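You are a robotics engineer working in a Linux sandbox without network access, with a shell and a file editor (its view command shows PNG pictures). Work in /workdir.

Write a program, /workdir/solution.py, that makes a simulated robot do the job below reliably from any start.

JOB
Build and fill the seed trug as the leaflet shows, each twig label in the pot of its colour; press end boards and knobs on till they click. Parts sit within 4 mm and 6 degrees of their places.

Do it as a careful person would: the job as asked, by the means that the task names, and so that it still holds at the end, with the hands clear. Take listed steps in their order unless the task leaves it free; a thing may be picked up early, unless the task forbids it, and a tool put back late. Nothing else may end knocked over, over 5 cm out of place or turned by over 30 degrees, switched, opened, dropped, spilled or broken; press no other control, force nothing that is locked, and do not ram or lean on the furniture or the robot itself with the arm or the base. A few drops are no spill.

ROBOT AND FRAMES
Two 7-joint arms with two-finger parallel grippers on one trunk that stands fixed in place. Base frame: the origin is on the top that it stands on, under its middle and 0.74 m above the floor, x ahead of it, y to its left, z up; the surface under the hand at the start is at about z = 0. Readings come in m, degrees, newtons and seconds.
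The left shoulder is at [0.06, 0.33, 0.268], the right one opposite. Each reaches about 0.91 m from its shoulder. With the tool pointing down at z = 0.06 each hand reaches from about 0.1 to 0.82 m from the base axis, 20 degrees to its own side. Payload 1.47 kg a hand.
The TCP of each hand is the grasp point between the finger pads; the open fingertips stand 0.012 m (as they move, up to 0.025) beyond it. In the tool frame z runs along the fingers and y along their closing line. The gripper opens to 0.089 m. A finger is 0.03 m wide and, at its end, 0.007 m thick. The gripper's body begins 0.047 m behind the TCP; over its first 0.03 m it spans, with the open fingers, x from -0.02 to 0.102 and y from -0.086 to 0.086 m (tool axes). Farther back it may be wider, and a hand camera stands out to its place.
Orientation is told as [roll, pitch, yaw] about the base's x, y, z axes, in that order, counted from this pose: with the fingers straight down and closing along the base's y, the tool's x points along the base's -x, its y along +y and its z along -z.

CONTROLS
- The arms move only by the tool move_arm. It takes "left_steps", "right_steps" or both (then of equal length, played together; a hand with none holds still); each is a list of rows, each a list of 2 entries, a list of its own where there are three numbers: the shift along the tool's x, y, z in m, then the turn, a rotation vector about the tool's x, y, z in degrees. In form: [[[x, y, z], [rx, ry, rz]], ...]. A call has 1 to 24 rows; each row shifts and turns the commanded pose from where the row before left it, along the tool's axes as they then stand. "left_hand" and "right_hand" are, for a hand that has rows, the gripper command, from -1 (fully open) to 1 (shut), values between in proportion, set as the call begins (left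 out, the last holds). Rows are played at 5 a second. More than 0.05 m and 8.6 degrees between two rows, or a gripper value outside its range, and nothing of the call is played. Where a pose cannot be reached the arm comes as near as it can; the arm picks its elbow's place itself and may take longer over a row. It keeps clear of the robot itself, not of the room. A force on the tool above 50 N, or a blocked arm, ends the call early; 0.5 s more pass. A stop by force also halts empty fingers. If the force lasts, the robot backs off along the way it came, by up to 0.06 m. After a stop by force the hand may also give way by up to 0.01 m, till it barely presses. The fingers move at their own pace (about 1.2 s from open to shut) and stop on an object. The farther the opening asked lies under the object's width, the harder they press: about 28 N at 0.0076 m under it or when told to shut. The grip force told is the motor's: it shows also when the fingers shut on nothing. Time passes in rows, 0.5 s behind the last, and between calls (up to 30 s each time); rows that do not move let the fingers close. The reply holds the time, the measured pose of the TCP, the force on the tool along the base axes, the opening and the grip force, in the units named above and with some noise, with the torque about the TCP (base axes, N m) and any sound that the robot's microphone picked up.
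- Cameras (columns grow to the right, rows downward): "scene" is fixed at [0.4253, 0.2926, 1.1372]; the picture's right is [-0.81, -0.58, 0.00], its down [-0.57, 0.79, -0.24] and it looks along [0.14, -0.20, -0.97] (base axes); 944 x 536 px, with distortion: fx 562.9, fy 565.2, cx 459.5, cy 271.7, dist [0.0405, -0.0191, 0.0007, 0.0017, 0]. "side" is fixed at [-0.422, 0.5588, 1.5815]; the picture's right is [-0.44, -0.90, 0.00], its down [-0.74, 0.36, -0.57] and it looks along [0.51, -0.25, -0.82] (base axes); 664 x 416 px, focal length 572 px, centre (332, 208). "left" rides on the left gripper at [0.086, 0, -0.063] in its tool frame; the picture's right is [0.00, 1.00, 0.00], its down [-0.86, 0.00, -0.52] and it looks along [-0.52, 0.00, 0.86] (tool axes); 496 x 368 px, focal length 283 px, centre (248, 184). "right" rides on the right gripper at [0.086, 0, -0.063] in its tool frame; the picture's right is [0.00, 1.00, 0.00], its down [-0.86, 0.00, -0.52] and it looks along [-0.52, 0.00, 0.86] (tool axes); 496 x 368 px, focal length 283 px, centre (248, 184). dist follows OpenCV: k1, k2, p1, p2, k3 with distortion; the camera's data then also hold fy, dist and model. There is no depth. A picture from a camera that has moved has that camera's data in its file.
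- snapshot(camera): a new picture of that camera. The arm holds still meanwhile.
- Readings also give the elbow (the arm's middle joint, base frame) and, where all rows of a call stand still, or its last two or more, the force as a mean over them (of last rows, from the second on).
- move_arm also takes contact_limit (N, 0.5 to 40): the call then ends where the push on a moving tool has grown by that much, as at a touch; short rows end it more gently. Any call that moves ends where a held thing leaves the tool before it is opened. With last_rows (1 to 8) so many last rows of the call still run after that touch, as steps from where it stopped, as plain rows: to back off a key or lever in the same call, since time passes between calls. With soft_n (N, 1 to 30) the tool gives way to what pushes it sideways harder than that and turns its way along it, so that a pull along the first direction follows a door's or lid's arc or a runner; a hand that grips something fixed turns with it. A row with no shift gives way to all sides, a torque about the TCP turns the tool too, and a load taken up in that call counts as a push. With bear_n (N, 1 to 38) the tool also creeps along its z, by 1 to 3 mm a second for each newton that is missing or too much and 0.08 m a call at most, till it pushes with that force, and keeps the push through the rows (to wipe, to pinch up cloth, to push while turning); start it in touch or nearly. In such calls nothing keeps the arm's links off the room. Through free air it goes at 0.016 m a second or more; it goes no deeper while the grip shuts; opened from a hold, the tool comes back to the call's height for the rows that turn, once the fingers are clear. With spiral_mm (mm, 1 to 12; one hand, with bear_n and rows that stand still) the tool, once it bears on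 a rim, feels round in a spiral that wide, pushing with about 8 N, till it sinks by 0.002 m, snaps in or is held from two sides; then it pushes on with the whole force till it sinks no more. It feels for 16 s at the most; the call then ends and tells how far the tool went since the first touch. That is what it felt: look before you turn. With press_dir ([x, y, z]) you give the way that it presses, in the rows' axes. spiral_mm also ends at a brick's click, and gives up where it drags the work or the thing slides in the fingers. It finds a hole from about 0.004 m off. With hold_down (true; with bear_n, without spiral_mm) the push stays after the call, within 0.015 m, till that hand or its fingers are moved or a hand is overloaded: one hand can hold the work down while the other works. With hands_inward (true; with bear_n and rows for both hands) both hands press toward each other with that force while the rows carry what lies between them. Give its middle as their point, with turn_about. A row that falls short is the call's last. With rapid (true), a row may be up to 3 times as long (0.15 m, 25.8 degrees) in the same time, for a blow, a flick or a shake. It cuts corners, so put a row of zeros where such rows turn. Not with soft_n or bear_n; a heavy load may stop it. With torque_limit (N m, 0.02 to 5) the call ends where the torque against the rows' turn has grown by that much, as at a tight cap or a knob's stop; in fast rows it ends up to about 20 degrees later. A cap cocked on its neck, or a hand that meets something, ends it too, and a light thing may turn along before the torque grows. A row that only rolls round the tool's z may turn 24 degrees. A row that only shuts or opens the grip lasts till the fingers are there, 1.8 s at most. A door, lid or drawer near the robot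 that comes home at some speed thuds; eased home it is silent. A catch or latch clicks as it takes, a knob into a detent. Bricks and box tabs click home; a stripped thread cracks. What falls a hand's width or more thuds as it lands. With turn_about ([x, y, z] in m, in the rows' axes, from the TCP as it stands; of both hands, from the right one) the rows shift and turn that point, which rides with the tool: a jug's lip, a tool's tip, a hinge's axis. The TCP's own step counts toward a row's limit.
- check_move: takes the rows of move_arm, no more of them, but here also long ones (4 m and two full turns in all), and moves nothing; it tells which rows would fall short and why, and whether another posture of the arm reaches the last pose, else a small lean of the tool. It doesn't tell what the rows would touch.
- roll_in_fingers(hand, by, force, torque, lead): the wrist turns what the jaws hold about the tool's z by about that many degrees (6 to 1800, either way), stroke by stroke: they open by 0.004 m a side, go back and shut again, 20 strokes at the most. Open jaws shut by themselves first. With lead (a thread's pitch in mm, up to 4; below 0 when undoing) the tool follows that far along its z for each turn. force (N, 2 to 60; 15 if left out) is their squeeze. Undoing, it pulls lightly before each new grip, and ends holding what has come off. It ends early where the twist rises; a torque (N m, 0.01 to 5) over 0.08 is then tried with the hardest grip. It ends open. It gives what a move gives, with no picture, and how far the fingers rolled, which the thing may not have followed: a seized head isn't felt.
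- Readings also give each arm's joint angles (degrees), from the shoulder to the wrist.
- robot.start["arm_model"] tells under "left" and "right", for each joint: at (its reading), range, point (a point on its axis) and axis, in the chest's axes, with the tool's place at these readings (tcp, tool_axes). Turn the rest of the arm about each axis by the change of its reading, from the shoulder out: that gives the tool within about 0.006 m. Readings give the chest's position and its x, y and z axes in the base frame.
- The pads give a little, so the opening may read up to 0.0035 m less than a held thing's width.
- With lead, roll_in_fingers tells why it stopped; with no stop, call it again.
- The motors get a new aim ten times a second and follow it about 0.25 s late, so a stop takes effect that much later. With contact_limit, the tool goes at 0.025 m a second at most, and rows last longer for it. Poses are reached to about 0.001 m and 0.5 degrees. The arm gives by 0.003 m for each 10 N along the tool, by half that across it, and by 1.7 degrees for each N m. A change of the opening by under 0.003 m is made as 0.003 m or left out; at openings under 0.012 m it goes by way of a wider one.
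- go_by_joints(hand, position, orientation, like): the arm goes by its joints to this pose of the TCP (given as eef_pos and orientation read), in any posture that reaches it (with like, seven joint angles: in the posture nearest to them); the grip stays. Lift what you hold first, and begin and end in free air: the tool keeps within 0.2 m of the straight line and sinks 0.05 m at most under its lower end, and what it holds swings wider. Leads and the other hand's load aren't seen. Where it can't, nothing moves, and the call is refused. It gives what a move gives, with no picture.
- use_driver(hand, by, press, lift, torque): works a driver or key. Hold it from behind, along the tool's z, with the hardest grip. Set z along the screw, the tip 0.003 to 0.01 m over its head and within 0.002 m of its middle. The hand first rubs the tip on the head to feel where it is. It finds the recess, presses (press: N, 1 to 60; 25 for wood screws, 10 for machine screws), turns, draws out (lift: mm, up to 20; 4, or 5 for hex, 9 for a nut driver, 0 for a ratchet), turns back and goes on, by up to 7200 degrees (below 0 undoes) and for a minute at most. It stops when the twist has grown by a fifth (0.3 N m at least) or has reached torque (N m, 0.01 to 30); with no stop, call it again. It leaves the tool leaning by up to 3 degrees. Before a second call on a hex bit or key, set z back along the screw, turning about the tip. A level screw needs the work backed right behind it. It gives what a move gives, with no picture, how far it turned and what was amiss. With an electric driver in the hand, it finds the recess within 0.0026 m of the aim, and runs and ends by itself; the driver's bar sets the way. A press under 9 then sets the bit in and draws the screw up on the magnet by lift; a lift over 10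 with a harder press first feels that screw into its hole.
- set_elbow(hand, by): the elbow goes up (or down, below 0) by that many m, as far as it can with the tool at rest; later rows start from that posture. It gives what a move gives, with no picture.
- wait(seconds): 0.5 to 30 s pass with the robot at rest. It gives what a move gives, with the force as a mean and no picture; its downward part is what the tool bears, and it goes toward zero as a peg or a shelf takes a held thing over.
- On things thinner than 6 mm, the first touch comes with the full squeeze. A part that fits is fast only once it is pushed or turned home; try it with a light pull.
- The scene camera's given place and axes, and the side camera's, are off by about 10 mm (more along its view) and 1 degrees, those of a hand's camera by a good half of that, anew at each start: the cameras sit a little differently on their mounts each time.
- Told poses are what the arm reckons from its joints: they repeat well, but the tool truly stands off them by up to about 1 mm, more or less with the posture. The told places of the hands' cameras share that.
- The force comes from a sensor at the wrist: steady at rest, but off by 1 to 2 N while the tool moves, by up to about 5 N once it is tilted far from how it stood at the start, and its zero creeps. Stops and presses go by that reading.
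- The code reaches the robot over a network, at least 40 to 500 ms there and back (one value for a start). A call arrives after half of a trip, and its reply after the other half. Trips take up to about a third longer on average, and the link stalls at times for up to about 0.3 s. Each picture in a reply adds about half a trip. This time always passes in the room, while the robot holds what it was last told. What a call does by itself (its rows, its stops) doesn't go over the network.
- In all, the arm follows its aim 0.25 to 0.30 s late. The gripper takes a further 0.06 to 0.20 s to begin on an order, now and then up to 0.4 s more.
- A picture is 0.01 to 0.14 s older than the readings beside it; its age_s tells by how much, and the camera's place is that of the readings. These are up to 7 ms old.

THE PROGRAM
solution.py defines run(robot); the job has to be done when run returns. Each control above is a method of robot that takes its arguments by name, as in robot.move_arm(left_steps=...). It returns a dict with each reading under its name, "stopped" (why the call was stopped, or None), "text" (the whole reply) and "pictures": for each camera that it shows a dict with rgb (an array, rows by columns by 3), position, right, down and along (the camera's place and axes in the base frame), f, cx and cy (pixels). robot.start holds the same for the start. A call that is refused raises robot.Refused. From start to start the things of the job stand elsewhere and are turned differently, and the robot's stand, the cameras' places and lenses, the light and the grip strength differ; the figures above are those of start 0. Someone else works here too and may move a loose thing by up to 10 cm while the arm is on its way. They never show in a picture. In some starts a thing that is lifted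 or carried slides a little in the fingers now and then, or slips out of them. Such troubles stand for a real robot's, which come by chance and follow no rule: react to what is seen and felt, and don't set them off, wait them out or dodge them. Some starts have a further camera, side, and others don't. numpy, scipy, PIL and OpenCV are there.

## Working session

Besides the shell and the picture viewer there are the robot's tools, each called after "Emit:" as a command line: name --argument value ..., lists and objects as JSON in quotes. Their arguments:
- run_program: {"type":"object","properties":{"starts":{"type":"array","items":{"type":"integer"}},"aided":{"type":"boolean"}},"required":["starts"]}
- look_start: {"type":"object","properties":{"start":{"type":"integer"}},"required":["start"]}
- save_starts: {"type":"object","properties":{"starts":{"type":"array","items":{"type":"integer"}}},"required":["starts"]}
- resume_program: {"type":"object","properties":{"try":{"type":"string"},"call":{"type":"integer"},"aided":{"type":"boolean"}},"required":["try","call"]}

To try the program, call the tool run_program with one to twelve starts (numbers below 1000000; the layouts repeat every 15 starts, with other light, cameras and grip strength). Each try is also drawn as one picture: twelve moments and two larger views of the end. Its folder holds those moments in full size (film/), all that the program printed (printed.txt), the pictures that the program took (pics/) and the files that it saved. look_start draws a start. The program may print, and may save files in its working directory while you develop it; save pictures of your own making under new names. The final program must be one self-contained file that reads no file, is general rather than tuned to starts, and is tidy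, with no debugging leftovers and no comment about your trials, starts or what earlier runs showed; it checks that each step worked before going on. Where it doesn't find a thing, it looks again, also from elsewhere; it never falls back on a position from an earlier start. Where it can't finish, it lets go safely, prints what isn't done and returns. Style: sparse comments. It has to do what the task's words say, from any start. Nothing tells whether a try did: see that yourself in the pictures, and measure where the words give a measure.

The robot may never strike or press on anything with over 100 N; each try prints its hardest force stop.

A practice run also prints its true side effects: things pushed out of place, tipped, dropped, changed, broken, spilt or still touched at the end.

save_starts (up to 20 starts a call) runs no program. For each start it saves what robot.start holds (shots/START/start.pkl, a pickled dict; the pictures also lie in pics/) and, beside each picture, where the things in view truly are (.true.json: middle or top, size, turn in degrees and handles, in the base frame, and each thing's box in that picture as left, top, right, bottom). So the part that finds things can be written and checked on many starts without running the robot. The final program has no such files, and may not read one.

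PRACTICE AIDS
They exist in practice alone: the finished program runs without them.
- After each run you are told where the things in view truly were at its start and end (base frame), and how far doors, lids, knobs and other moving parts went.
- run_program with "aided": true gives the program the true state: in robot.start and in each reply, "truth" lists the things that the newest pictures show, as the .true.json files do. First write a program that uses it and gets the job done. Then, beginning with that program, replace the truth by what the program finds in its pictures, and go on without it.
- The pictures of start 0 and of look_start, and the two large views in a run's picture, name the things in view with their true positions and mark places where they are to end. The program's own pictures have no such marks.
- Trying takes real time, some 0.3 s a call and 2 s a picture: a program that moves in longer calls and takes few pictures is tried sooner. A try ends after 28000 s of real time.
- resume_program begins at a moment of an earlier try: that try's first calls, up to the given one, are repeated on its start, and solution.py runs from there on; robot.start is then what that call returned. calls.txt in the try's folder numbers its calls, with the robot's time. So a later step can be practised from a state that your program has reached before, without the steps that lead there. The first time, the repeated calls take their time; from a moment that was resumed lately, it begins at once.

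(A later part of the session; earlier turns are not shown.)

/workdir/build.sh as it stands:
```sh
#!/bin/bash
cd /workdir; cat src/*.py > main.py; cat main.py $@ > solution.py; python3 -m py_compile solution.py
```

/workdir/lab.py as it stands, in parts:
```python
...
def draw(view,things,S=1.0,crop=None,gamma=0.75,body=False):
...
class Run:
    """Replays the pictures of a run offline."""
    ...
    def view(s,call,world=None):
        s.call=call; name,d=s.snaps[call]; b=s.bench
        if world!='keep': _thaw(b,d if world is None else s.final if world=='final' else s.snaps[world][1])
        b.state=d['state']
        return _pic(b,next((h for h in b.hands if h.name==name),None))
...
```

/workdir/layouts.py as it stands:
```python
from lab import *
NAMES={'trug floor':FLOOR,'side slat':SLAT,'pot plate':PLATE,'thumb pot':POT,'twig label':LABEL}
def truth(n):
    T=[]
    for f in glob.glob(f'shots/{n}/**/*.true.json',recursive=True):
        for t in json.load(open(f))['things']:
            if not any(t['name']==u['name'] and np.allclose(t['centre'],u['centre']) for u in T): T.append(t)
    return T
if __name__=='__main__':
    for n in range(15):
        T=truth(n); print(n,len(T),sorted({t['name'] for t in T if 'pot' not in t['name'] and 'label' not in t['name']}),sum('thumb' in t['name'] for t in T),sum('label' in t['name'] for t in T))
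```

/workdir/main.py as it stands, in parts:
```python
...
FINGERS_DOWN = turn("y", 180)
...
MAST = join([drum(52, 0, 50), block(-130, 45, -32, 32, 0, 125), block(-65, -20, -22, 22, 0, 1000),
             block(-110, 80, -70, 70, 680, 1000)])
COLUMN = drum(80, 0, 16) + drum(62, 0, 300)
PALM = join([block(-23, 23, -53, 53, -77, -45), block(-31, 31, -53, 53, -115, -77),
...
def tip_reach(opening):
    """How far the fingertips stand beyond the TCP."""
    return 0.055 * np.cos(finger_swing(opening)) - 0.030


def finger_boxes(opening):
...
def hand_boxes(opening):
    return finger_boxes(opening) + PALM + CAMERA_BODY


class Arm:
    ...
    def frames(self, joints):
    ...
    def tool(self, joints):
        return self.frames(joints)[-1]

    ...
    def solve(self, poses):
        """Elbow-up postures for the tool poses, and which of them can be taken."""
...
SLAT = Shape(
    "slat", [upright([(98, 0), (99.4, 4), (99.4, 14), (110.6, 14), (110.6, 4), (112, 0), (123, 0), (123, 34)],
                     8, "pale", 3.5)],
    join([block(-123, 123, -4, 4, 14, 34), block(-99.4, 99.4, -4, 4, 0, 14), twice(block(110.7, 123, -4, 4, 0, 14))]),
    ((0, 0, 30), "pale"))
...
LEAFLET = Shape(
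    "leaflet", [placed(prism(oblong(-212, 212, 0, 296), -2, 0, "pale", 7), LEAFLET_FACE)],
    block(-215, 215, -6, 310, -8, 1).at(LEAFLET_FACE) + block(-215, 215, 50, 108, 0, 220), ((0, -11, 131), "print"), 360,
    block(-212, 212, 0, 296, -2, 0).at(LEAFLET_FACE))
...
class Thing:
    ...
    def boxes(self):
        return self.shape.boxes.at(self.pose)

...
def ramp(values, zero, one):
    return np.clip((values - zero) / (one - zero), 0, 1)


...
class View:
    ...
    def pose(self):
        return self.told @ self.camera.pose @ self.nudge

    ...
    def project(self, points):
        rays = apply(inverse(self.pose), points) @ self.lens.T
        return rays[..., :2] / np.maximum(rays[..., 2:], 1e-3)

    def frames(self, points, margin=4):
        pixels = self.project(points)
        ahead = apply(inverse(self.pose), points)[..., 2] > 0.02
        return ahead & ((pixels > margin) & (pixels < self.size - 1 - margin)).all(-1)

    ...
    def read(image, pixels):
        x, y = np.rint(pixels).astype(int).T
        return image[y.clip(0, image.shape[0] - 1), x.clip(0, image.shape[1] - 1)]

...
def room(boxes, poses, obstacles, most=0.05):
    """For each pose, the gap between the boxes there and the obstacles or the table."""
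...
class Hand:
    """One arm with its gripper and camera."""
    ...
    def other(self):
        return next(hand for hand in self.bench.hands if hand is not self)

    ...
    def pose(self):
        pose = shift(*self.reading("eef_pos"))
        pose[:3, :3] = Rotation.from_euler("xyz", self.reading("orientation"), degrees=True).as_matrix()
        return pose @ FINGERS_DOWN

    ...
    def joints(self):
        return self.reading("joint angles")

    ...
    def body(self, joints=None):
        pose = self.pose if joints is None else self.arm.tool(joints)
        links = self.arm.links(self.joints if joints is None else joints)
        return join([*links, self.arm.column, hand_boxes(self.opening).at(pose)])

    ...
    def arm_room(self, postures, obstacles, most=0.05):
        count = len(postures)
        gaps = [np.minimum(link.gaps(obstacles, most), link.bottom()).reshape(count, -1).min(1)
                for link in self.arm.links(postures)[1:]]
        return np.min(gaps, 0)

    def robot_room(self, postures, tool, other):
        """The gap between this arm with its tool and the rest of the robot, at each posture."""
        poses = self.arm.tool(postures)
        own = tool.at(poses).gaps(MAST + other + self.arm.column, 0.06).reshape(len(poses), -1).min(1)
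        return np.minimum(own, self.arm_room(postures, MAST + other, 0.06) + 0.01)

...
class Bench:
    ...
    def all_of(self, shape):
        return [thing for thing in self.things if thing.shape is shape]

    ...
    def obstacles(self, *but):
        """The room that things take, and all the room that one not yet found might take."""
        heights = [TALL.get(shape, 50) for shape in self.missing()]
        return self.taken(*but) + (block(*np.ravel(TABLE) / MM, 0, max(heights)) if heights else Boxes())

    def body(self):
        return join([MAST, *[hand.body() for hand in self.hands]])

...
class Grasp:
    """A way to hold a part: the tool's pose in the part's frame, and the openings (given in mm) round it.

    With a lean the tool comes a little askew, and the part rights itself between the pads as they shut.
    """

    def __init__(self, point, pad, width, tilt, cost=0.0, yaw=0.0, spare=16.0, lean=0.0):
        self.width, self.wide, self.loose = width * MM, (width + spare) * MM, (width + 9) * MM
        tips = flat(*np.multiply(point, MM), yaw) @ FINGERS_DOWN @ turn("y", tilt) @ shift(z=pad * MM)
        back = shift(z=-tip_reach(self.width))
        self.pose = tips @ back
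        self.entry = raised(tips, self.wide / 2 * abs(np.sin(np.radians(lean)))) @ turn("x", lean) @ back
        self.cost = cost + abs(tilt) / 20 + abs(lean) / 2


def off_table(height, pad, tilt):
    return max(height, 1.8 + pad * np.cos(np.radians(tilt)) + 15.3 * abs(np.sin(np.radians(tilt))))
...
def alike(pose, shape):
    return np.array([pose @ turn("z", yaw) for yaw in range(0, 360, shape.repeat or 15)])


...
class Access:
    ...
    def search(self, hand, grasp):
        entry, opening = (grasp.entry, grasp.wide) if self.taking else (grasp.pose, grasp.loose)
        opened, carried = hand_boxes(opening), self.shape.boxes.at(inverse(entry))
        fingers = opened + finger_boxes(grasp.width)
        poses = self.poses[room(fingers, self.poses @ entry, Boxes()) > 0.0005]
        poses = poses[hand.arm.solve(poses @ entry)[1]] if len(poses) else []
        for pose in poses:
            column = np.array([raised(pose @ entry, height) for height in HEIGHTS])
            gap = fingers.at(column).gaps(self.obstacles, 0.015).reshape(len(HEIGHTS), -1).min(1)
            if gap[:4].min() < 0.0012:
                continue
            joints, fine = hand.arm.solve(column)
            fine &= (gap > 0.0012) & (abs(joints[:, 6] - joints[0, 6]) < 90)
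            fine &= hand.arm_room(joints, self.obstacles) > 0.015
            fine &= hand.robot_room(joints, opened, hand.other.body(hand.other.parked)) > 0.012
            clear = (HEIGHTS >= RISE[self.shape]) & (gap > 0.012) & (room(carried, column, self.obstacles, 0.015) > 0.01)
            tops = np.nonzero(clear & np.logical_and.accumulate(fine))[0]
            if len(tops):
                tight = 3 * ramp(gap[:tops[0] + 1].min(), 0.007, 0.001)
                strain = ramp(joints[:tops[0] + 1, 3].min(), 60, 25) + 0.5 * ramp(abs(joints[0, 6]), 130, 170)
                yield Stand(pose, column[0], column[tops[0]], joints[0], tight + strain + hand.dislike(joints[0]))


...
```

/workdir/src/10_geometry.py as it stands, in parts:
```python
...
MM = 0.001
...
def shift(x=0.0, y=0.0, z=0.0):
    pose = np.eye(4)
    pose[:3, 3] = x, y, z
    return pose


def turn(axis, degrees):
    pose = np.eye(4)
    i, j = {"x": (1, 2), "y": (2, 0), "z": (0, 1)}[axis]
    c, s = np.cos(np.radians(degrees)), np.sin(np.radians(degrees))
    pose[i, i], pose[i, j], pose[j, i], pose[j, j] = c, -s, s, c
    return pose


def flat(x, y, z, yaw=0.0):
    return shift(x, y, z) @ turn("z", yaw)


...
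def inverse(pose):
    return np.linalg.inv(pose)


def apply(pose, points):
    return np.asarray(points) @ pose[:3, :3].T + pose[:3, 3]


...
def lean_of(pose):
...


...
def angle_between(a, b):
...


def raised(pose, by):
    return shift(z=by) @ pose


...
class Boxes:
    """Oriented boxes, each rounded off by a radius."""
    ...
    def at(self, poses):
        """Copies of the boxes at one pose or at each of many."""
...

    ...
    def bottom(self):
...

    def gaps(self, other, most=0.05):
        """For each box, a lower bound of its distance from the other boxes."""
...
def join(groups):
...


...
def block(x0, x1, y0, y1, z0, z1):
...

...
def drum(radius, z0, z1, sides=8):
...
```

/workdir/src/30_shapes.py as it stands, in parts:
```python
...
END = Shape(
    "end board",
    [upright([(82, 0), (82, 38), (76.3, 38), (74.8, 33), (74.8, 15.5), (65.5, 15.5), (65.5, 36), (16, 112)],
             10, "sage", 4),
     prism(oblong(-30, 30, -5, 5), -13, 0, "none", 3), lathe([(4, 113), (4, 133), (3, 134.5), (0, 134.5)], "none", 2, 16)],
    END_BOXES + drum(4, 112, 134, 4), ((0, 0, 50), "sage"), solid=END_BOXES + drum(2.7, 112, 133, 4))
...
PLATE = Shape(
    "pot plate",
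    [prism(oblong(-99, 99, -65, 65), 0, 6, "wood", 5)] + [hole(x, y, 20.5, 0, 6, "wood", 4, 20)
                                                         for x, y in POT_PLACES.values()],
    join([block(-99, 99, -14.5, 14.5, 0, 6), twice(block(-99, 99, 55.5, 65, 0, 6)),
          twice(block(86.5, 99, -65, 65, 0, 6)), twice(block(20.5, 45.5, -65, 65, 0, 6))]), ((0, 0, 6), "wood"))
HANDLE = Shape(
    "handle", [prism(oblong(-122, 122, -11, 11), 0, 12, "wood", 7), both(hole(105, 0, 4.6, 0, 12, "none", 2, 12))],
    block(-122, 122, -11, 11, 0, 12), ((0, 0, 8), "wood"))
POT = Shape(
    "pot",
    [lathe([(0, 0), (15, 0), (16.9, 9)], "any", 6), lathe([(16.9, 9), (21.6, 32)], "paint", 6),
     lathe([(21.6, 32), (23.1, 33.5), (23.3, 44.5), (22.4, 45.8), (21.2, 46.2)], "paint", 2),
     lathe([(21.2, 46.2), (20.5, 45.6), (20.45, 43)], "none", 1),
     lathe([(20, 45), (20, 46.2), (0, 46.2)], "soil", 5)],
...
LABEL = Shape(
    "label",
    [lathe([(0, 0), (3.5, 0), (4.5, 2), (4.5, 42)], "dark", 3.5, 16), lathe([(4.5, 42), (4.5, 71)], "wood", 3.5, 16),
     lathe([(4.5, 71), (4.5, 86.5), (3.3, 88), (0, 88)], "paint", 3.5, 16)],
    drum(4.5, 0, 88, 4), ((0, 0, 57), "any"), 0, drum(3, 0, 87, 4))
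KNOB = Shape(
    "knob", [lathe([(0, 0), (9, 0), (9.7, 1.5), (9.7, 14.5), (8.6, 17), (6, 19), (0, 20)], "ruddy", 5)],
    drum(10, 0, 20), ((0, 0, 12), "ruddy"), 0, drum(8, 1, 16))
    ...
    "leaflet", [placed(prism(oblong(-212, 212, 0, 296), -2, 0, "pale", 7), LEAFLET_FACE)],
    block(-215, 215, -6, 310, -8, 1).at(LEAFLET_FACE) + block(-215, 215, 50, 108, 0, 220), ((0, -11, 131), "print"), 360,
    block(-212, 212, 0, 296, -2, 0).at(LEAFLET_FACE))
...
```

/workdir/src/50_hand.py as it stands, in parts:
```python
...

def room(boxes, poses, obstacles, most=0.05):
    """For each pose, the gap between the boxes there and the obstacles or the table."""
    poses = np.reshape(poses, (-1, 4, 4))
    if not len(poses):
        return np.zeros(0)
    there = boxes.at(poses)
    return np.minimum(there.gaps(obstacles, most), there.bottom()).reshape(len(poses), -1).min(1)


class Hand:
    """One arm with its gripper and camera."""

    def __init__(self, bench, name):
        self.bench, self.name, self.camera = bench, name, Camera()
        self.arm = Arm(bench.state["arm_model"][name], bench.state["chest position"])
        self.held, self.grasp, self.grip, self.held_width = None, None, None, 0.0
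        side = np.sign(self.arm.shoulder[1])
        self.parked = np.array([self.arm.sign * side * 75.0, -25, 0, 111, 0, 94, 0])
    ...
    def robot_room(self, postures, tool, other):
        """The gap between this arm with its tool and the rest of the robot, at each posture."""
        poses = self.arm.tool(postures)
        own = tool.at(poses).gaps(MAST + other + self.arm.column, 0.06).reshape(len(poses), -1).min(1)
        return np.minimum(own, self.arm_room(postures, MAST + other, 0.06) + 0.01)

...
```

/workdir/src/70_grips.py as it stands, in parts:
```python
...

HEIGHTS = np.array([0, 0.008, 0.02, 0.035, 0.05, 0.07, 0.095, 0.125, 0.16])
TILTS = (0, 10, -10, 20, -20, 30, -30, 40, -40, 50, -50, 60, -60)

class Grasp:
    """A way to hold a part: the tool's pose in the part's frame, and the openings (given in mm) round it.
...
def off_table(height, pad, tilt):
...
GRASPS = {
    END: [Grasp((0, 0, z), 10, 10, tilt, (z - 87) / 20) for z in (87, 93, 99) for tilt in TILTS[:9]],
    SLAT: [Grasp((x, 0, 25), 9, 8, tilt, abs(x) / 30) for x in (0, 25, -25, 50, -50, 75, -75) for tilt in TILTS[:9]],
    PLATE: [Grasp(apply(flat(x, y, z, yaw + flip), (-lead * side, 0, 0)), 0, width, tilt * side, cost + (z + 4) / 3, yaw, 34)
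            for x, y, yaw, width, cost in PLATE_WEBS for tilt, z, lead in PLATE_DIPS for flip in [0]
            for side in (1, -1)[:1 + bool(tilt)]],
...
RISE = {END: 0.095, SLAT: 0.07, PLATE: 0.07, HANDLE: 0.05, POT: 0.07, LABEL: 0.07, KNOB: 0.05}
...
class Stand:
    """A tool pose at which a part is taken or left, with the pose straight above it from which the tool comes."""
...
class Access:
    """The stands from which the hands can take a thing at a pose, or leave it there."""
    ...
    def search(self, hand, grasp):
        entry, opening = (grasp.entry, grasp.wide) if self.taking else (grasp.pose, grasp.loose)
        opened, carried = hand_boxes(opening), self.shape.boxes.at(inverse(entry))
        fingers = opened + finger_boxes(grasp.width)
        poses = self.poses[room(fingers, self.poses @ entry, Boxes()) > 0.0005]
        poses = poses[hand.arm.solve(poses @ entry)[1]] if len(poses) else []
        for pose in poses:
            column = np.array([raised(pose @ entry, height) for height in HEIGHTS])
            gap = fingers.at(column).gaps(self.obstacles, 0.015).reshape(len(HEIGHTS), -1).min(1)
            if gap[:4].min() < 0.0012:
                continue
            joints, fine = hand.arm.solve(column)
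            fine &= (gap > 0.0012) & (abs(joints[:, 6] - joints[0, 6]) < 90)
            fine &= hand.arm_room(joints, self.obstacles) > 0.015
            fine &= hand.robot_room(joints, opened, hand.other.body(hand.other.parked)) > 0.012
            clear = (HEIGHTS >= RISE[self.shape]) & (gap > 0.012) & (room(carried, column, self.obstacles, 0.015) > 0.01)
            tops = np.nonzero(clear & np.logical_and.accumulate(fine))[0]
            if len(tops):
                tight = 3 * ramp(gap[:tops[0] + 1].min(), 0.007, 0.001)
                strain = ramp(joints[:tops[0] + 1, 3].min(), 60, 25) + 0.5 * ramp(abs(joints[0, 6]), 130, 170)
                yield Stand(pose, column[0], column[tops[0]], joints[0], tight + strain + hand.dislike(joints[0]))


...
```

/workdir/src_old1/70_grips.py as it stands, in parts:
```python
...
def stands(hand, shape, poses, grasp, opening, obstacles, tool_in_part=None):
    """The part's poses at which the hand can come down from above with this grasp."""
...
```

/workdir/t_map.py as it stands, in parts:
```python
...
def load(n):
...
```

View /workdir/v/a.png

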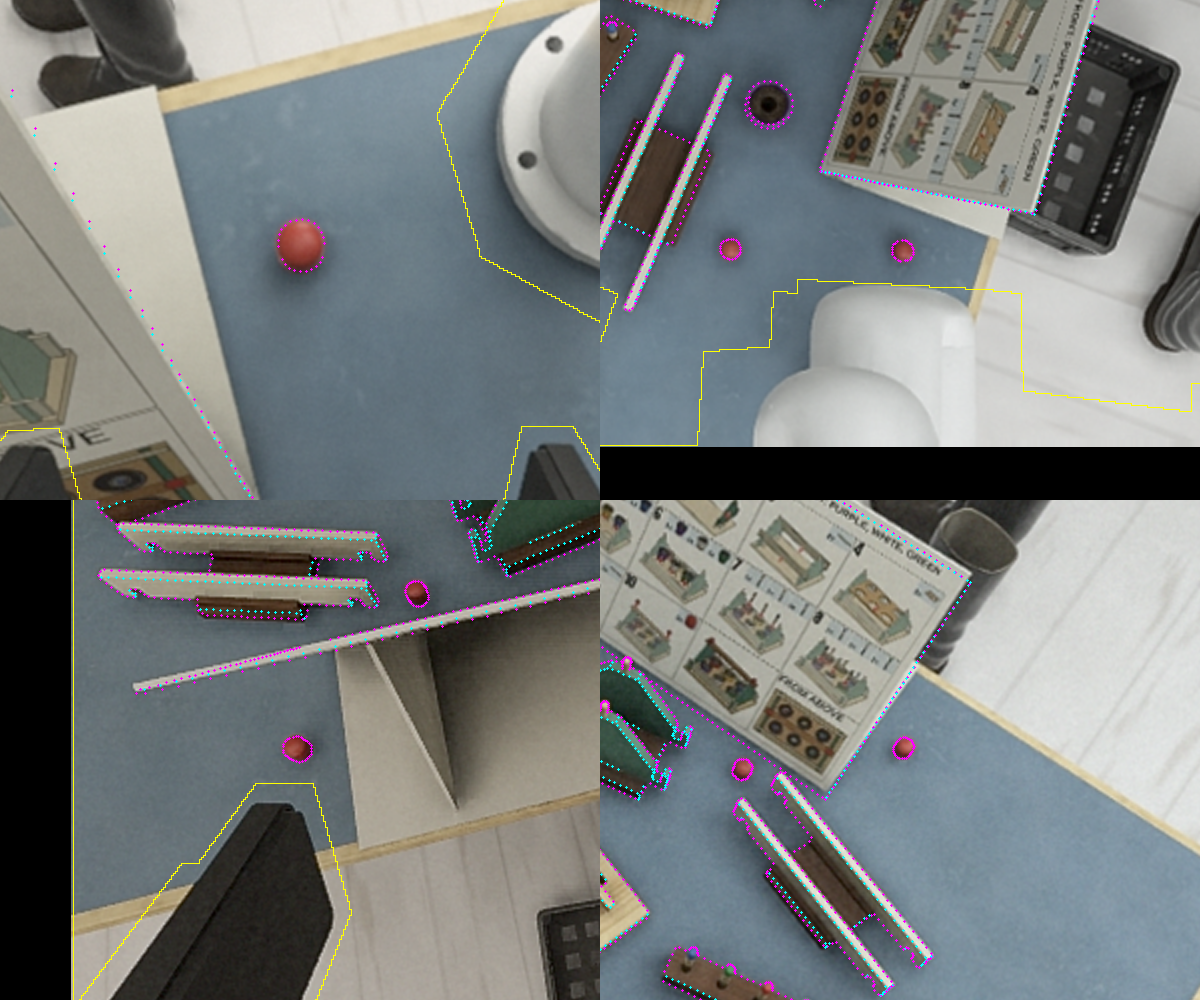

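```bash
cd /workdir && python3 - <<'E'
import re
def sub(f,a,b,n=1):
    s=open(f).read(); assert a in s,(f,a); open(f,'w').write(s.replace(a,b) if n==0 else s.replace(a,b,n))
G='src/70_grips.py'
sub(G,'0.125, 0.16])\nTILTS = (0, 10, -10, 20, -20, 30, -30, 40, -40, 50, -50, 60, -60)','0.125, 0.16, 0.2, 0.25])\nTILTS = (0, 10, -10, 20, -20, 30, -30, 40, -40, 50, -50, 60, -60)\nLEANS = (0, 7, -7, 13, -13, 19, -19)')
s=open(G).read()
a=s.index('    PLATE: [Grasp('); b=s.index('RISE =')
s=s[:a]+'''    PLATE: [Grasp(apply(flat(x, y, z, yaw), (-lead * side, 0, 0)), 0, width, tilt * side, cost + (z + 4) / 3, yaw, 34)
            for x, y, yaw, width, cost in PLATE_WEBS for tilt, z, lead in PLATE_DIPS for side in {1, -1 if tilt else 1}],
    HANDLE: [Grasp((x, 0, off_table(0, 5, tilt)), 5, 22, tilt, abs(x) / 30, spare=20 - abs(lean) / 2, lean=lean)
             for x in (0, 25, -25, 50, -50, 75, -75) for tilt in TILTS[:9] for lean in LEANS
             if abs(tilt) < 25 or not lean],
    POT: [Grasp((0, 0, 43), 6, 46.5, tilt) for tilt in TILTS],
    LABEL: [Grasp((0, 0, 78), 9, 9, tilt, spare=15) for tilt in TILTS],
    KNOB: [Grasp((0, 0, off_table(10, 6, tilt)), 6, 19.5, tilt, spare=20 - abs(lean) / 2, lean=lean)
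           for tilt in TILTS for lean in LEANS[:5]],
}
PUSHES = {shape: [Grasp((0, 0, top), 0, 0, tilt, spare=0) for tilt in (0, 7, -7, 14, -14, 21, -21)]
          for shape, top in ((END, 136), (KNOB, 22))}
'''+s[b:]
s=s.replace('''            clear = (HEIGHTS >= RISE[self.shape]) & (gap > 0.012) & (room(carried, column, self.obstacles, 0.015) > 0.01)
            tops = np.nonzero(clear & np.logical_and.accumulate(fine))[0]
            if len(tops):
                tight = 3 * ramp(gap[:tops[0] + 1].min(), 0.007, 0.001)
                strain = ramp(joints[:tops[0] + 1, 3].min(), 60, 25) + 0.5 * ramp(abs(joints[0, 6]), 130, 170)
                yield Stand(pose, column[0], column[tops[0]], joints[0], tight + strain + hand.dislike(joints[0]))
''','''            clear = np.minimum(gap, room(carried, column, self.obstacles, 0.015)).clip(None, 0.012)
            clear *= (HEIGHTS >= RISE[self.shape]) & np.logical_and.accumulate(fine)
            top = clear.argmax()
            if clear[top] > 0.006:
                tight = 3 * ramp(gap[:top + 1].min(), 0.007, 0.001) + 2 * ramp(clear[top], 0.012, 0.006)
                strain = ramp(joints[:top + 1, 3].min(), 60, 25) + 0.5 * ramp(abs(joints[0, 6]), 130, 170)
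                yield Stand(pose, column[0], column[top], joints[0], tight + strain + hand.dislike(joints[0]))
''')
open(G,'w').write(s)
sub('src/30_shapes.py','block(-215, 215, 50, 108, 0, 220)','block(-195, 195, 50, 108, 0, 220)')
E
cat > t_x.py <<'E'
from t_map import *
Hand.dislike=lambda s,j:0
for n,sh in ((10,HANDLE),(12,HANDLE),(2,KNOB),(11,KNOB)):
    b=load(n); t=max(b.all_of(sh),key=lambda t:abs(t.pose[1,3])); A=Access(b,t,t.pose,True); t0=time.time()
    o=[(round(float(g.cost+s.cost),1),h.name[0],round(180-lean_of(g.pose)),round(angle_between(g.pose,g.entry)),round(s.rise,2)) for g in GRASPS[sh] for h in b.hands for s in A.stands(h,g)]
    print(n,sh.name,len(o),sorted(o)[:4],'%.1f'%(time.time()-t0))
E
./build.sh; python3 t_x.py
```

```text
10 handle 28 [(7.4, 'r', 10, 13, np.float64(0.05)), (7.4, 'r', 10, 13, np.float64(0.05)), (7.7, 'r', 0, 13, np.float64(0.05)), (7.7, 'r', 0, 13, np.float64(0.05))] 1.4
12 handle 2 [(9.5, 'r', 0, 13, np.float64(0.05)), (9.9, 'r', 0, 13, np.float64(0.1))] 1.3
2 knob 1 [(9.4, 'l', 50, 13, np.float64(0.05))] 3.2
11 knob 13 [(2.3, 'l', 20, 0, np.float64(0.16)), (4.3, 'l', 30, 0, np.float64(0.05)), (4.7, 'l', 20, 7, np.float64(0.07)), (4.8, 'l', 20, 7, np.float64(0.05))] 2.8
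```

```bash
cd /workdir && cat > t_x.py <<'E'
from t_map import *
import collections
def why(b,t,g,hands=None):
    ob=b.obstacles(t); W=collections.defaultdict(list)
    for h in hands or b.hands:
        op=hand_boxes(g.wide); fi=op+finger_boxes(g.width)
        for k,pose in enumerate(alike(t.pose,t.shape)):
            col=np.array([raised(pose@g.entry,x) for x in HEIGHTS[:5]]); gap=fi.at(col).gaps(ob,.015).reshape(5,-1).min(1)
            if fi.at(col[0]).bottom().min()<.0005: W['floor'].append(k); continue
            if gap[:4].min()<.0012: continue
            j,f=h.arm.solve(col); rr=h.robot_room(j,op,h.other.body(h.other.parked)).min()
            w='ik%s'%j[f.argmin()].round().astype(int).tolist() if not f.all() else 'arm%.0f'%(1e3*h.arm_room(j,ob).min()) if h.arm_room(j,ob).min()<.015 else 'rob%.0f'%(1e3*rr) if rr<.012 else 'OK'
            W[h.name[0]+w].append(k)
    return dict(W)
if __name__=='__main__':
    b=load(2); print(b.hands[1].arm.limits.round().tolist()); t=max(b.all_of(KNOB),key=lambda t:abs(t.pose[1,3]))
    for tilt,lean in ((0,13),(0,-13),(10,13),(-10,13),(-10,0),(-20,0)):
        print(tilt,lean,why(b,t,Grasp((0, 0, off_table(10, 6, tilt)), 6, 19.5, tilt, spare=20 - abs(lean) / 2, lean=lean),b.hands[1:]))
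    b=load(12); t=b.all_of(HANDLE)[0]
    for x,tilt,lean in ((75,0,13),(75,0,19),(50,0,19),(0,0,19),(75,10,19),(75,-10,19)):
        print(x,tilt,lean,why(b,t,Grasp((x, 0, off_table(0, 5, tilt)), 5, 22, tilt, abs(x) / 30, spare=20 - abs(lean) / 2, lean=lean),b.hands[1:]))
E
python3 t_x.py
```

```text
[[-167.0, 167.0], [-108.0, 110.0], [-167.0, 167.0], [33.0, 156.0], [-167.0, 167.0], [-87.0, 170.0], [-163.0, 163.0]]
0 13 {'rik[22, -96, 2, -158, -8, 67, 148]': [4], 'rik[16, -89, 2, -158, -5, 57, 127]': [5], 'rik[8, -84, 1, -158, -2, 50, 103]': [6]}
0 -13 {'rik[22, -96, 2, -158, -8, 67, -32]': [16], 'rik[16, -89, 2, -158, -5, 57, -53]': [17], 'rik[8, -84, 1, -158, -2, 50, -77]': [18]}
10 13 {'rik[16, -69, -3, -154, -7, 29, 81]': [8], 'rik[3, -59, 1, -154, 1, 17, 50]': [9]}
-10 13 {'rik[30, -95, 3, -158, -13, 68, -157]': [1], 'rik[25, -85, 3, -158, -8, 54, -176]': [2], 'rik[18, -71, -2, -155, -7, 32, 160]': [3], 'rik[5, -59, -1, -154, -1, 17, 130]': [4], 'rik[-9, -69, 3, -154, 7, 29, 99]': [5], 'rik[-16, -83, -3, -158, 7, 52, 75]': [6], 'rik[-22, -94, -3, -158, 12, 67, 55]': [7]}
-10 0 {'rik[7, -91, 0, -158, -2, 59, -169]': [0], 'rik[1, -91, 0, -158, 2, 59, 169]': [1], 'rik[14, -72, -1, -161, -11, 46, -127]': [22]}
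-20 0 {'rik[108, -44, -44, -164, 106, -46, 142]': [0], 'rik[-100, -43, 45, -164, -105, -46, -143]': [1], 'rik[-4, -29, 20, -163, 84, -6, 91]': [2], 'rik[-27, -81, -5, -158, 11, 54, 106]': [3], 'rik[-27, -90, -2, -158, 19, 66, 90]': [4], 'rik[34, -89, 2, -158, -19, 66, -89]': [21], 'rik[35, -82, 5, -158, -11, 54, -106]': [22], 'rik[16, -32, -25, -162, -81, -2, -94]': [23]}
75 0 13 {'rik[14, 90, -4, 6, -4, 77, 147]': [0], 'rik[0, 88, 3, 6, 4, 96, -47]': [1]}
75 0 19 {'floor': [0, 1]}
50 0 19 {'floor': [0, 1]}
0 0 19 {'floor': [0, 1]}
75 10 19 {'floor': [0, 1]}
75 -10 19 {'floor': [0, 1]}
```

```bash
cd /workdir && cat > src/70_grips.py <<'E'
# ---------------------------------------------------------------- choosing a grip

HEIGHTS = np.array([0, 0.008, 0.02, 0.035, 0.05, 0.07, 0.095, 0.125, 0.16, 0.2, 0.25])
TILTS = (0, 10, -10, 20, -20, 30, -30, 40, -40, 50, -50, 60, -60)


class Grasp:
    """A way to hold a part: the tool's pose in the part's frame, and the openings (given in mm) round it.

    With a swivel the tool comes askew, and the part swings into line on the table as the fingers shut.
    """

    def __init__(self, point, pad, width, tilt, cost=0.0, yaw=0.0, spare=16.0, swivel=0.0):
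        self.width, self.wide, self.loose = width * MM, (width + spare + abs(swivel) * 0.8) * MM, (width + 9) * MM
        hand = FINGERS_DOWN @ turn("y", tilt) @ shift(z=pad * MM - tip_reach(self.width))
        self.pose, self.entry = (flat(*np.multiply(point, MM), yaw + askew) @ hand for askew in (0, swivel))
        self.cost = cost + abs(tilt) / 20 + abs(swivel) / 6


def off_table(height, pad, tilt):
    return max(height, 1.8 + pad * np.cos(np.radians(tilt)) + 15.3 * abs(np.sin(np.radians(tilt))))


PLATE_WEBS = ((0, 0, 0, 29, 0), (66, 0, 0, 29, 1.5), (-66, 0, 0, 29, 1.5),
              *[(x, y, 90, 25, 1.5) for x in (33, -33) for y in (35, -35)])
PLATE_DIPS = ((0, 1, 0), (30, 0.4, 5.5), (40, 2.6, 9.3), *[(tilt, z, 0) for tilt in (0, 8, 15, 20) for z in (-4, -1.5)])
GRASPS = {
    END: [Grasp((0, 0, z), 10, 10, tilt, (z - 87) / 20) for z in (87, 93, 99) for tilt in TILTS[:9]],
    SLAT: [Grasp((x, 0, 25), 9, 8, tilt, abs(x) / 30) for x in (0, 25, -25, 50, -50, 75, -75) for tilt in TILTS[:9]],
    PLATE: [Grasp(apply(flat(x, y, z, yaw), (-lead * side, 0, 0)), 0, width, tilt * side, cost + (z + 4) / 3, yaw, 34)
            for x, y, yaw, width, cost in PLATE_WEBS for tilt, z, lead in PLATE_DIPS for side in {1, -1 if tilt else 1}],
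    HANDLE: [Grasp((x, 0, off_table(0, 5, tilt)), 5, 22, tilt, abs(x) / 30, spare=20, swivel=swivel)
             for x in (0, 25, -25, 50, -50, 75, -75) for tilt in TILTS[:9] for swivel in (0, 15, -15, 28, -28, 40, -40)
             if abs(tilt) > 15 or not swivel],
    POT: [Grasp((0, 0, 43), 6, 46.5, tilt) for tilt in TILTS],
    LABEL: [Grasp((0, 0, 78), 9, 9, tilt, spare=15) for tilt in TILTS],
    KNOB: [Grasp((0, 0, off_table(10, 6, tilt)), 6, 19.5, tilt, spare=20) for tilt in TILTS],
}
PUSHES = {shape: [Grasp((0, 0, top), 0, 0, tilt, spare=0) for tilt in (0, 7, -7, 14, -14, 21, -21)]
          for shape, top in ((END, 136), (KNOB, 22))}
RISE = {END: 0.095, SLAT: 0.07, PLATE: 0.07, HANDLE: 0.05, POT: 0.07, LABEL: 0.07, KNOB: 0.05}


class Stand:
    """A tool pose at which a part is taken or left, with the pose straight above it from which the tool comes."""

    def __init__(self, part, tool, above, joints, cost):
        self.part, self.tool, self.above, self.joints, self.cost = part, tool, above, joints, cost
        self.rise = above[2, 3] - tool[2, 3]


class Access:
    """The stands from which the hands can take a thing at a pose, or leave it there."""

    def __init__(self, bench, thing, pose, taking):
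        self.shape, self.taking, self.obstacles = thing.shape, taking, bench.obstacles(thing)
        self.poses = np.array([pose @ turn("z", yaw) for yaw in range(0, 360, thing.shape.repeat or 4)])
        self.stands = functools.cache(lambda hand, grasp: list(self.search(hand, grasp)))

    def search(self, hand, grasp):
        entry, opening = (grasp.entry, grasp.wide) if self.taking else (grasp.pose, grasp.loose)
        opened, carried = hand_boxes(opening), self.shape.boxes.at(inverse(grasp.pose))
        fingers, other = opened + finger_boxes(grasp.width), hand.other.body(hand.other.parked)
        poses = self.poses[room(fingers, self.poses @ entry, Boxes()) > 0.0005]
        poses = poses[gaps_at(fingers, poses @ entry, self.obstacles, 0.002) > 0.0012]
        if not np.allclose(entry, grasp.pose):
            poses = poses[gaps_at(carried, poses @ entry, self.obstacles, 0.01) > 0.005]
        if len(poses):
            joints, fine = hand.arm.solve(poses @ entry)
            poses = poses[fine & (hand.robot_room(joints, opened, other) > 0.008)]
        for pose in poses[::len(poses) // 20 + 1]:
            column = np.array([raised(pose @ entry, height) for height in HEIGHTS])
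            gap = gaps_at(fingers, column, self.obstacles, 0.015)
            joints, fine = hand.arm.solve(column)
            elbow_room = hand.robot_room(joints, opened, other)
            fine &= (gap > 0.0012) & (elbow_room > 0.008) & (abs(joints[:, 6] - joints[0, 6]) < 90)
            fine &= hand.arm_room(joints, self.obstacles) > 0.015
            clear = np.minimum(gap, room(carried, column, self.obstacles, 0.015)).clip(None, 0.012)
            clear *= (HEIGHTS >= RISE[self.shape]) & np.logical_and.accumulate(fine)
            top = clear.argmax()
            if clear[top] > 0.006:
                tight = (3 * ramp(gap[:top + 1].min(), 0.007, 0.001) + 2 * ramp(clear[top], 0.012, 0.006)
                         + ramp(elbow_room[:top + 1].min(), 0.03, 0.008))
                strain = ramp(joints[:top + 1, 3].min(), 60, 25) + 0.5 * ramp(abs(joints[0, 6]), 130, 170)
                yield Stand(pose, column[0], column[top], joints[0], tight + strain + hand.dislike(joints[0]))


class Plan:
    def __init__(self, hand, grasp, take, leave):
        self.hand, self.grasp, self.take, self.leave = hand, grasp, take, leave
        turning = abs(take.joints - leave.joints).max() + abs(take.joints - hand.joints).max()
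        self.cost = grasp.cost + take.cost + leave.cost + turning / 400


def cheapest(options):
    return min(filter(None, options), key=lambda option: option.cost, default=None)


def best_plan(hands, source, target):
    """The best hand and grasp to bring a thing from one pose to another, or None."""
    best = None
    for grasp in sorted(GRASPS[source.shape], key=lambda grasp: grasp.cost):
        if best and grasp.cost > best.cost - 0.4:
            break
        best = cheapest([best] + [Plan(hand, grasp, take, leave) for hand in hands
                                  for take in source.stands(hand, grasp) for leave in target.stands(hand, grasp)])
    return best


E
python3 - <<'E'
def sub(f,a,b,n=1):
    s=open(f).read(); assert a in s,(f,a); open(f,'w').write(s.replace(a,b) if n==0 else s.replace(a,b,n))
s=open('/workdir/src/50_hand.py').read()
a=s.index('def room('); b=s.index('class Hand:')
s=s[:a]+'''def gaps_at(boxes, poses, obstacles, most):
    """For each pose, the gap between the boxes there and the obstacles."""
    return boxes.at(poses).gaps(obstacles, most).reshape(-1, len(boxes)).min(1)


def room(boxes, poses, obstacles, most=0.05):
    """The same, with the table as a further obstacle."""
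    return np.minimum(gaps_at(boxes, poses, obstacles, most), boxes.at(poses).bottom().reshape(-1, len(boxes)).min(1))


'''+s[b:]
s=s.replace('''        poses = self.arm.tool(postures)
        own = tool.at(poses).gaps(MAST + other + self.arm.column, 0.06).reshape(len(poses), -1).min(1)
''','''        own = gaps_at(tool, self.arm.tool(postures), MAST + other + self.arm.column, 0.06)
''')
open('/workdir/src/50_hand.py','w').write(s)
E
cat > t_x.py <<'E'
from t_map import *
Hand.dislike=lambda s,j:0
for n,sh in ((10,HANDLE),(12,HANDLE),(2,KNOB),(11,KNOB)):
    b=load(n); t=max(b.all_of(sh),key=lambda t:abs(t.pose[1,3])); A=Access(b,t,t.pose,True); t0=time.time()
    o=[(round(float(g.cost+s.cost),1),h.name[0],round(180-lean_of(g.pose)),round(angle_between(g.pose,g.entry)),round(float(s.rise),2)) for g in GRASPS[sh] for h in b.hands for s in A.stands(h,g)]
    print(n,sh.name,len(o),sorted(o)[:4],'%.1f'%(time.time()-t0))
E
./build.sh; python3 t_x.py
```

```text
10 handle 53 [(6.7, 'r', 30, 28, 0.05), (6.7, 'r', 30, 28, 0.05), (7.0, 'r', 40, 28, 0.05), (7.0, 'r', 40, 28, 0.05)] 2.8
12 handle 0 [] 2.8
2 knob 1 [(4.8, 'l', 50, 0, 0.05)] 0.6
11 knob 3 [(3.8, 'l', 30, 0, 0.05), (3.9, 'l', 20, 0, 0.2), (5.7, 'l', 30, 0, 0.05)] 0.6
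```

```bash
cd /workdir && cat > t_x.py <<'E'
from t_map import *
import collections
def why(b,t,g,hands=None):
    ob=b.obstacles(t); W=collections.defaultdict(list)
    for h in hands or b.hands:
        op=hand_boxes(g.wide); fi=op+finger_boxes(g.width)
        for k,pose in enumerate(Access(b,t,t.pose,True).poses):
            col=np.array([raised(pose@g.entry,x) for x in HEIGHTS[:5]]); gap=fi.at(col).gaps(ob,.015).reshape(5,-1).min(1)
            if fi.at(col[0]).bottom().min()<.0005: W['floor'].append(k); continue
            if gap[:4].min()<.0012: continue
            j,f=h.arm.solve(col); rr=h.robot_room(j,op,h.other.body(h.other.parked)).min()
            w='ik%s'%j[f.argmin()].round().astype(int).tolist() if not f.all() else 'arm%.0f'%(1e3*h.arm_room(j,ob).min()) if h.arm_room(j,ob).min()<.015 else 'rob%.0f'%(1e3*rr) if rr<.008 else 'OK'
            W[h.name[0]+w].append(k)
    return dict(W)
if __name__=='__main__':
    b=load(12); t=b.all_of(HANDLE)[0]; print(pz(t.pose),pz(b.all_of(LEAFLET)[0].pose))
    for x in (100,75,25):
      for tilt in (10,20,30):
        for sw in (0,28,-28,45,-45):
          w=why(b,t,Grasp((x, 0, off_table(0, 5, tilt)), 5, 22, tilt,  spare=20,swivel=sw),b.hands[1:])
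          if any('ik' not in k for k in w): print(x,tilt,sw,w)
E
python3 t_x.py
```

```text
(861.9 -228.6 -0.1 y47.6 l0.0) (487.3 -309.6 -0.5 y-179.9 l0.1)
100 10 0 {'rik[13, 88, -2, 6, -1, 94, 145]': [0], 'rarm-43': [1]}
100 10 -28 {'rik[12, 88, 0, 6, 0, 96, 172]': [0], 'rarm-32': [1]}
100 10 -45 {'rik[11, 88, 0, 6, 0, 96, -172]': [0], 'rarm-23': [1]}
100 20 28 {'rik[17, 88, -5, 6, -4, 96, 121]': [0], 'rarm-55': [1]}
100 30 28 {'rik[19, 89, -6, 6, -6, 103, 123]': [0], 'rarm-52': [1]}
75 10 -28 {'rik[11, 88, 0, 6, 0, 96, 171]': [0], 'rarm-18': [1]}
75 10 -45 {'rik[10, 88, 0, 6, 0, 96, -173]': [0], 'rarm-9': [1]}
75 20 0 {'rik[14, 88, -3, 6, -3, 103, 146]': [0], 'rarm-57': [1]}
75 20 -28 {'rik[11, 88, -1, 6, -1, 106, 172]': [0], 'rarm-37': [1]}
75 20 -45 {'rik[10, 88, 1, 6, 1, 106, -173]': [0], 'rarm-22': [1]}
25 20 -28 {'rik[10, 88, -1, 6, -1, 106, 170]': [0], 'rarm-11': [1]}
25 20 -45 {'rik[8, 88, 1, 6, 0, 106, -175]': [0], 'rarm6': [1]}
25 30 0 {'rik[14, 88, -4, 6, -4, 111, 146]': [0], 'rarm-57': [1]}
25 30 -28 {'rik[10, 88, -1, 6, -1, 116, 170]': [0], 'rarm-31': [1]}
25 30 -45 {'rik[7, 88, 1, 6, 1, 116, -175]': [0], 'rarm-12': [1]}
```

```bash
cd /workdir && python3 - <<'E'
from lab import *
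ims=[];o=[]
for r in ('019_start2','018_start11','019_start5','019_start4','019_start3','019_start12'):
    R=Run(r)
    for c in R.calls:
        v=R.view(c,'final')
        if R.snaps[c][0]=='scene': continue
        for h in R.bench.hands:
            P=np.array([[*h.arm.shoulder[:2],z] for z in (0.0,.15)])
            if v.frames(P,40).all(): o.append((np.linalg.norm(v.eye-P[1]),r,c,h.name))
for _,r,c,hn in sorted(o)[:4]:
    R=Run(r); v=R.view(c,'final'); h=next(x for x in R.bench.hands if x.name==hn); S=1.6
    im=draw(v,[],S)
    for z,rr,col in ((0,63,(255,0,0)),(10,63,(255,0,0)),(40,50,(0,200,0)),(100,50,(0,0,255)),(150,50,(255,0,255)),(200,50,(0,200,200))):
        a=np.linspace(0,2*np.pi,60); P=np.c_[h.arm.shoulder[0]+rr*MM*np.cos(a),h.arm.shoulder[1]+rr*MM*np.sin(a),0*a+z*MM]
        cv2.polylines(im,[((v.project(P)+.5)*S).astype(np.int32)],True,col,1)
    ims.append(im); print(r,c,hn)
while len(ims)<4: ims.append(ims[0]*0)
cv2.imwrite('v/a.png',np.vstack([np.hstack(ims[:2]),np.hstack(ims[2:4])])[...,::-1])
E
```

```text
019_start5 8 left
```

View /workdir/v/a.png

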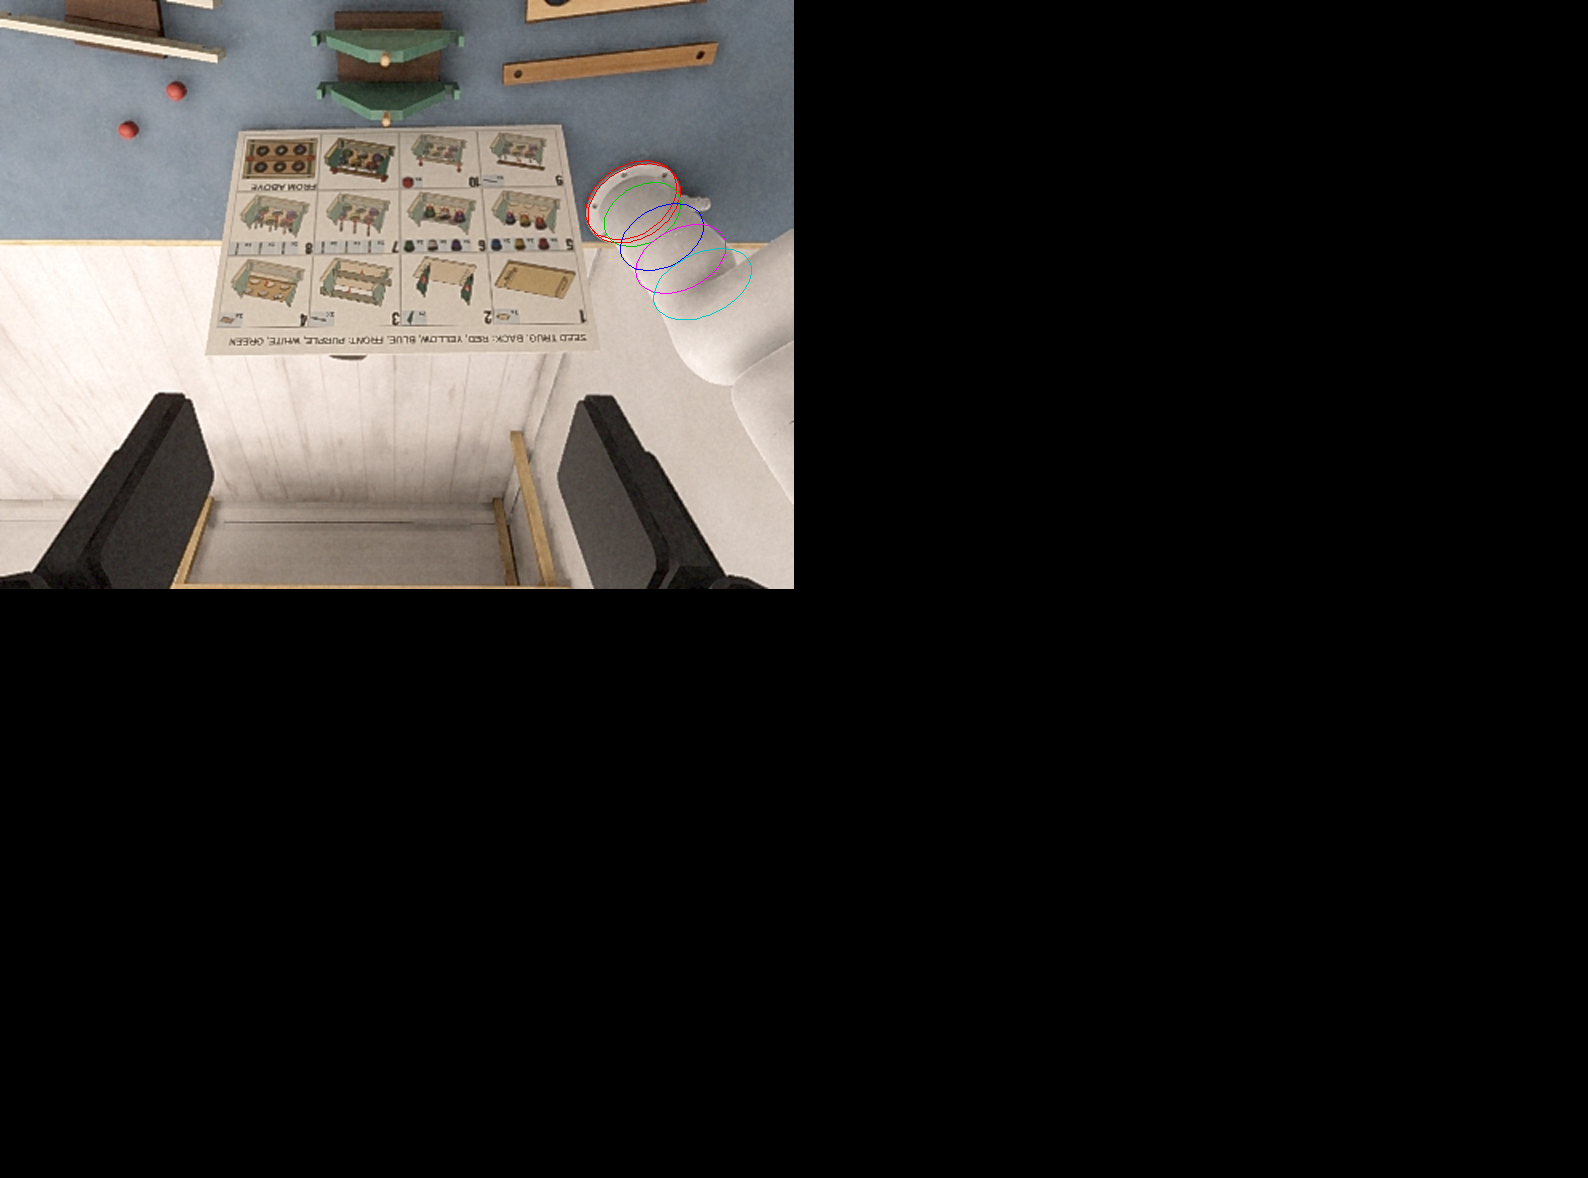

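```bash
cd /workdir && cat > ed.py <<'E'
def sub(f,a,b,n=1):
    import glob
    f=glob.glob(f'/workdir/src/{f}*')[0] if f[0].isdigit() else f
    s=open(f).read(); assert a in s,(f,a); assert n==0 or s.count(a)==n,(f,a,s.count(a)); open(f,'w').write(s.replace(a,b))
def span(f,a,b,new):
    """replace from the start of a up to the start of b"""
    import glob
    f=glob.glob(f'/workdir/src/{f}*')[0] if f[0].isdigit() else f
    s=open(f).read(); i=s.index(a); j=s.index(b,i+1) if b else len(s); open(f,'w').write(s[:i]+new+s[j:])
E
python3 - <<'E'
from ed import *
sub('20','COLUMN = drum(80, 0, 16) + drum(62, 0, 300)','COLUMN = join([drum(65, 0, 16, 12), drum(53, 0, 300, 12), block(-95, -50, -30, 30, 0, 70)])')
span('70','    With a swivel','def off_table','''    With a lean the tool comes a little askew, and the part rights itself between the pads as they shut.
    """

    def __init__(self, point, pad, width, tilt, cost=0.0, yaw=0.0, spare=16.0, lean=0.0):
        self.width, self.wide, self.loose = width * MM, (width + spare) * MM, (width + 9) * MM
        tips = flat(*np.multiply(point, MM), yaw) @ FINGERS_DOWN @ turn("y", tilt) @ shift(z=pad * MM)
        back = shift(z=-tip_reach(self.width))
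        self.pose = tips @ back
        self.entry = raised(tips, (self.wide / 2 + 0.002) * abs(np.sin(np.radians(lean)))) @ turn("x", lean) @ back
        self.cost = cost + abs(tilt) / 20 + abs(lean) / 2


''')
span('70','    HANDLE: [Grasp','    POT: [Grasp','''    HANDLE: [Grasp((x, 0, off_table(0, 5, tilt)), 5, 22, tilt, abs(x) / 30, spare=20 - abs(lean) * 0.7, lean=lean)
             for x in (0, 25, -25, 50, -50, 75, -75, 95, -95) for tilt in TILTS[:9]
             for lean in (0, 7, -7, 11, -11, 15, -15) if abs(tilt) < 15 or not lean],
''')
sub('70','''        if not np.allclose(entry, grasp.pose):
            poses = poses[gaps_at(carried, poses @ entry, self.obstacles, 0.01) > 0.005]
''','')
sub('70','self.shape.boxes.at(inverse(grasp.pose))','self.shape.boxes.at(inverse(entry))')
sub('70','''            elbow_room = hand.robot_room(joints, opened, other)
''','''            elbow_room = np.minimum(hand.robot_room(joints, opened, other), hand.arm_room(joints, self.obstacles))
''')
sub('70','''            fine &= hand.arm_room(joints, self.obstacles) > 0.015
''','')
sub('70','+ ramp(elbow_room[:top + 1].min(), 0.03, 0.008))','+ 3 * ramp(elbow_room[:top + 1].min(), 0.025, 0.008))')
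E
cat > t_x2.py <<'E'
from t_map import *
Hand.dislike=lambda s,j:0
for n,sh in ((10,HANDLE),(12,HANDLE),(2,KNOB),(11,KNOB)):
    b=load(n); t=max(b.all_of(sh),key=lambda t:abs(t.pose[1,3])); A=Access(b,t,t.pose,True); t0=time.time()
    o=[(round(float(g.cost+s.cost),1),h.name[0],round(180-lean_of(g.pose)),round(angle_between(g.pose,g.entry)),round(float(s.rise),2)) for g in GRASPS[sh] for h in b.hands for s in A.stands(h,g)]
    print(n,sh.name,len(o),sorted(o)[:4],'%.1f'%(time.time()-t0))
E
./build.sh; python3 t_x2.py
```

```text
10 handle 36 [(8.2, 'r', 10, 15, 0.05), (8.2, 'r', 10, 15, 0.05), (8.5, 'r', 0, 15, 0.05), (8.5, 'r', 0, 15, 0.05)] 2.4
12 handle 9 [(11.0, 'r', 10, 15, 0.05), (11.2, 'r', 10, 15, 0.05), (11.3, 'r', 0, 15, 0.05), (11.8, 'r', 0, 11, 0.05)] 2.2
2 knob 2 [(4.4, 'l', 50, 0, 0.05), (5.8, 'l', 50, 0, 0.05)] 0.6
11 knob 6 [(3.5, 'l', 20, 0, 0.07), (3.7, 'l', 20, 0, 0.07), (3.9, 'l', 20, 0, 0.07), (4.5, 'l', 20, 0, 0.2)] 0.7
```

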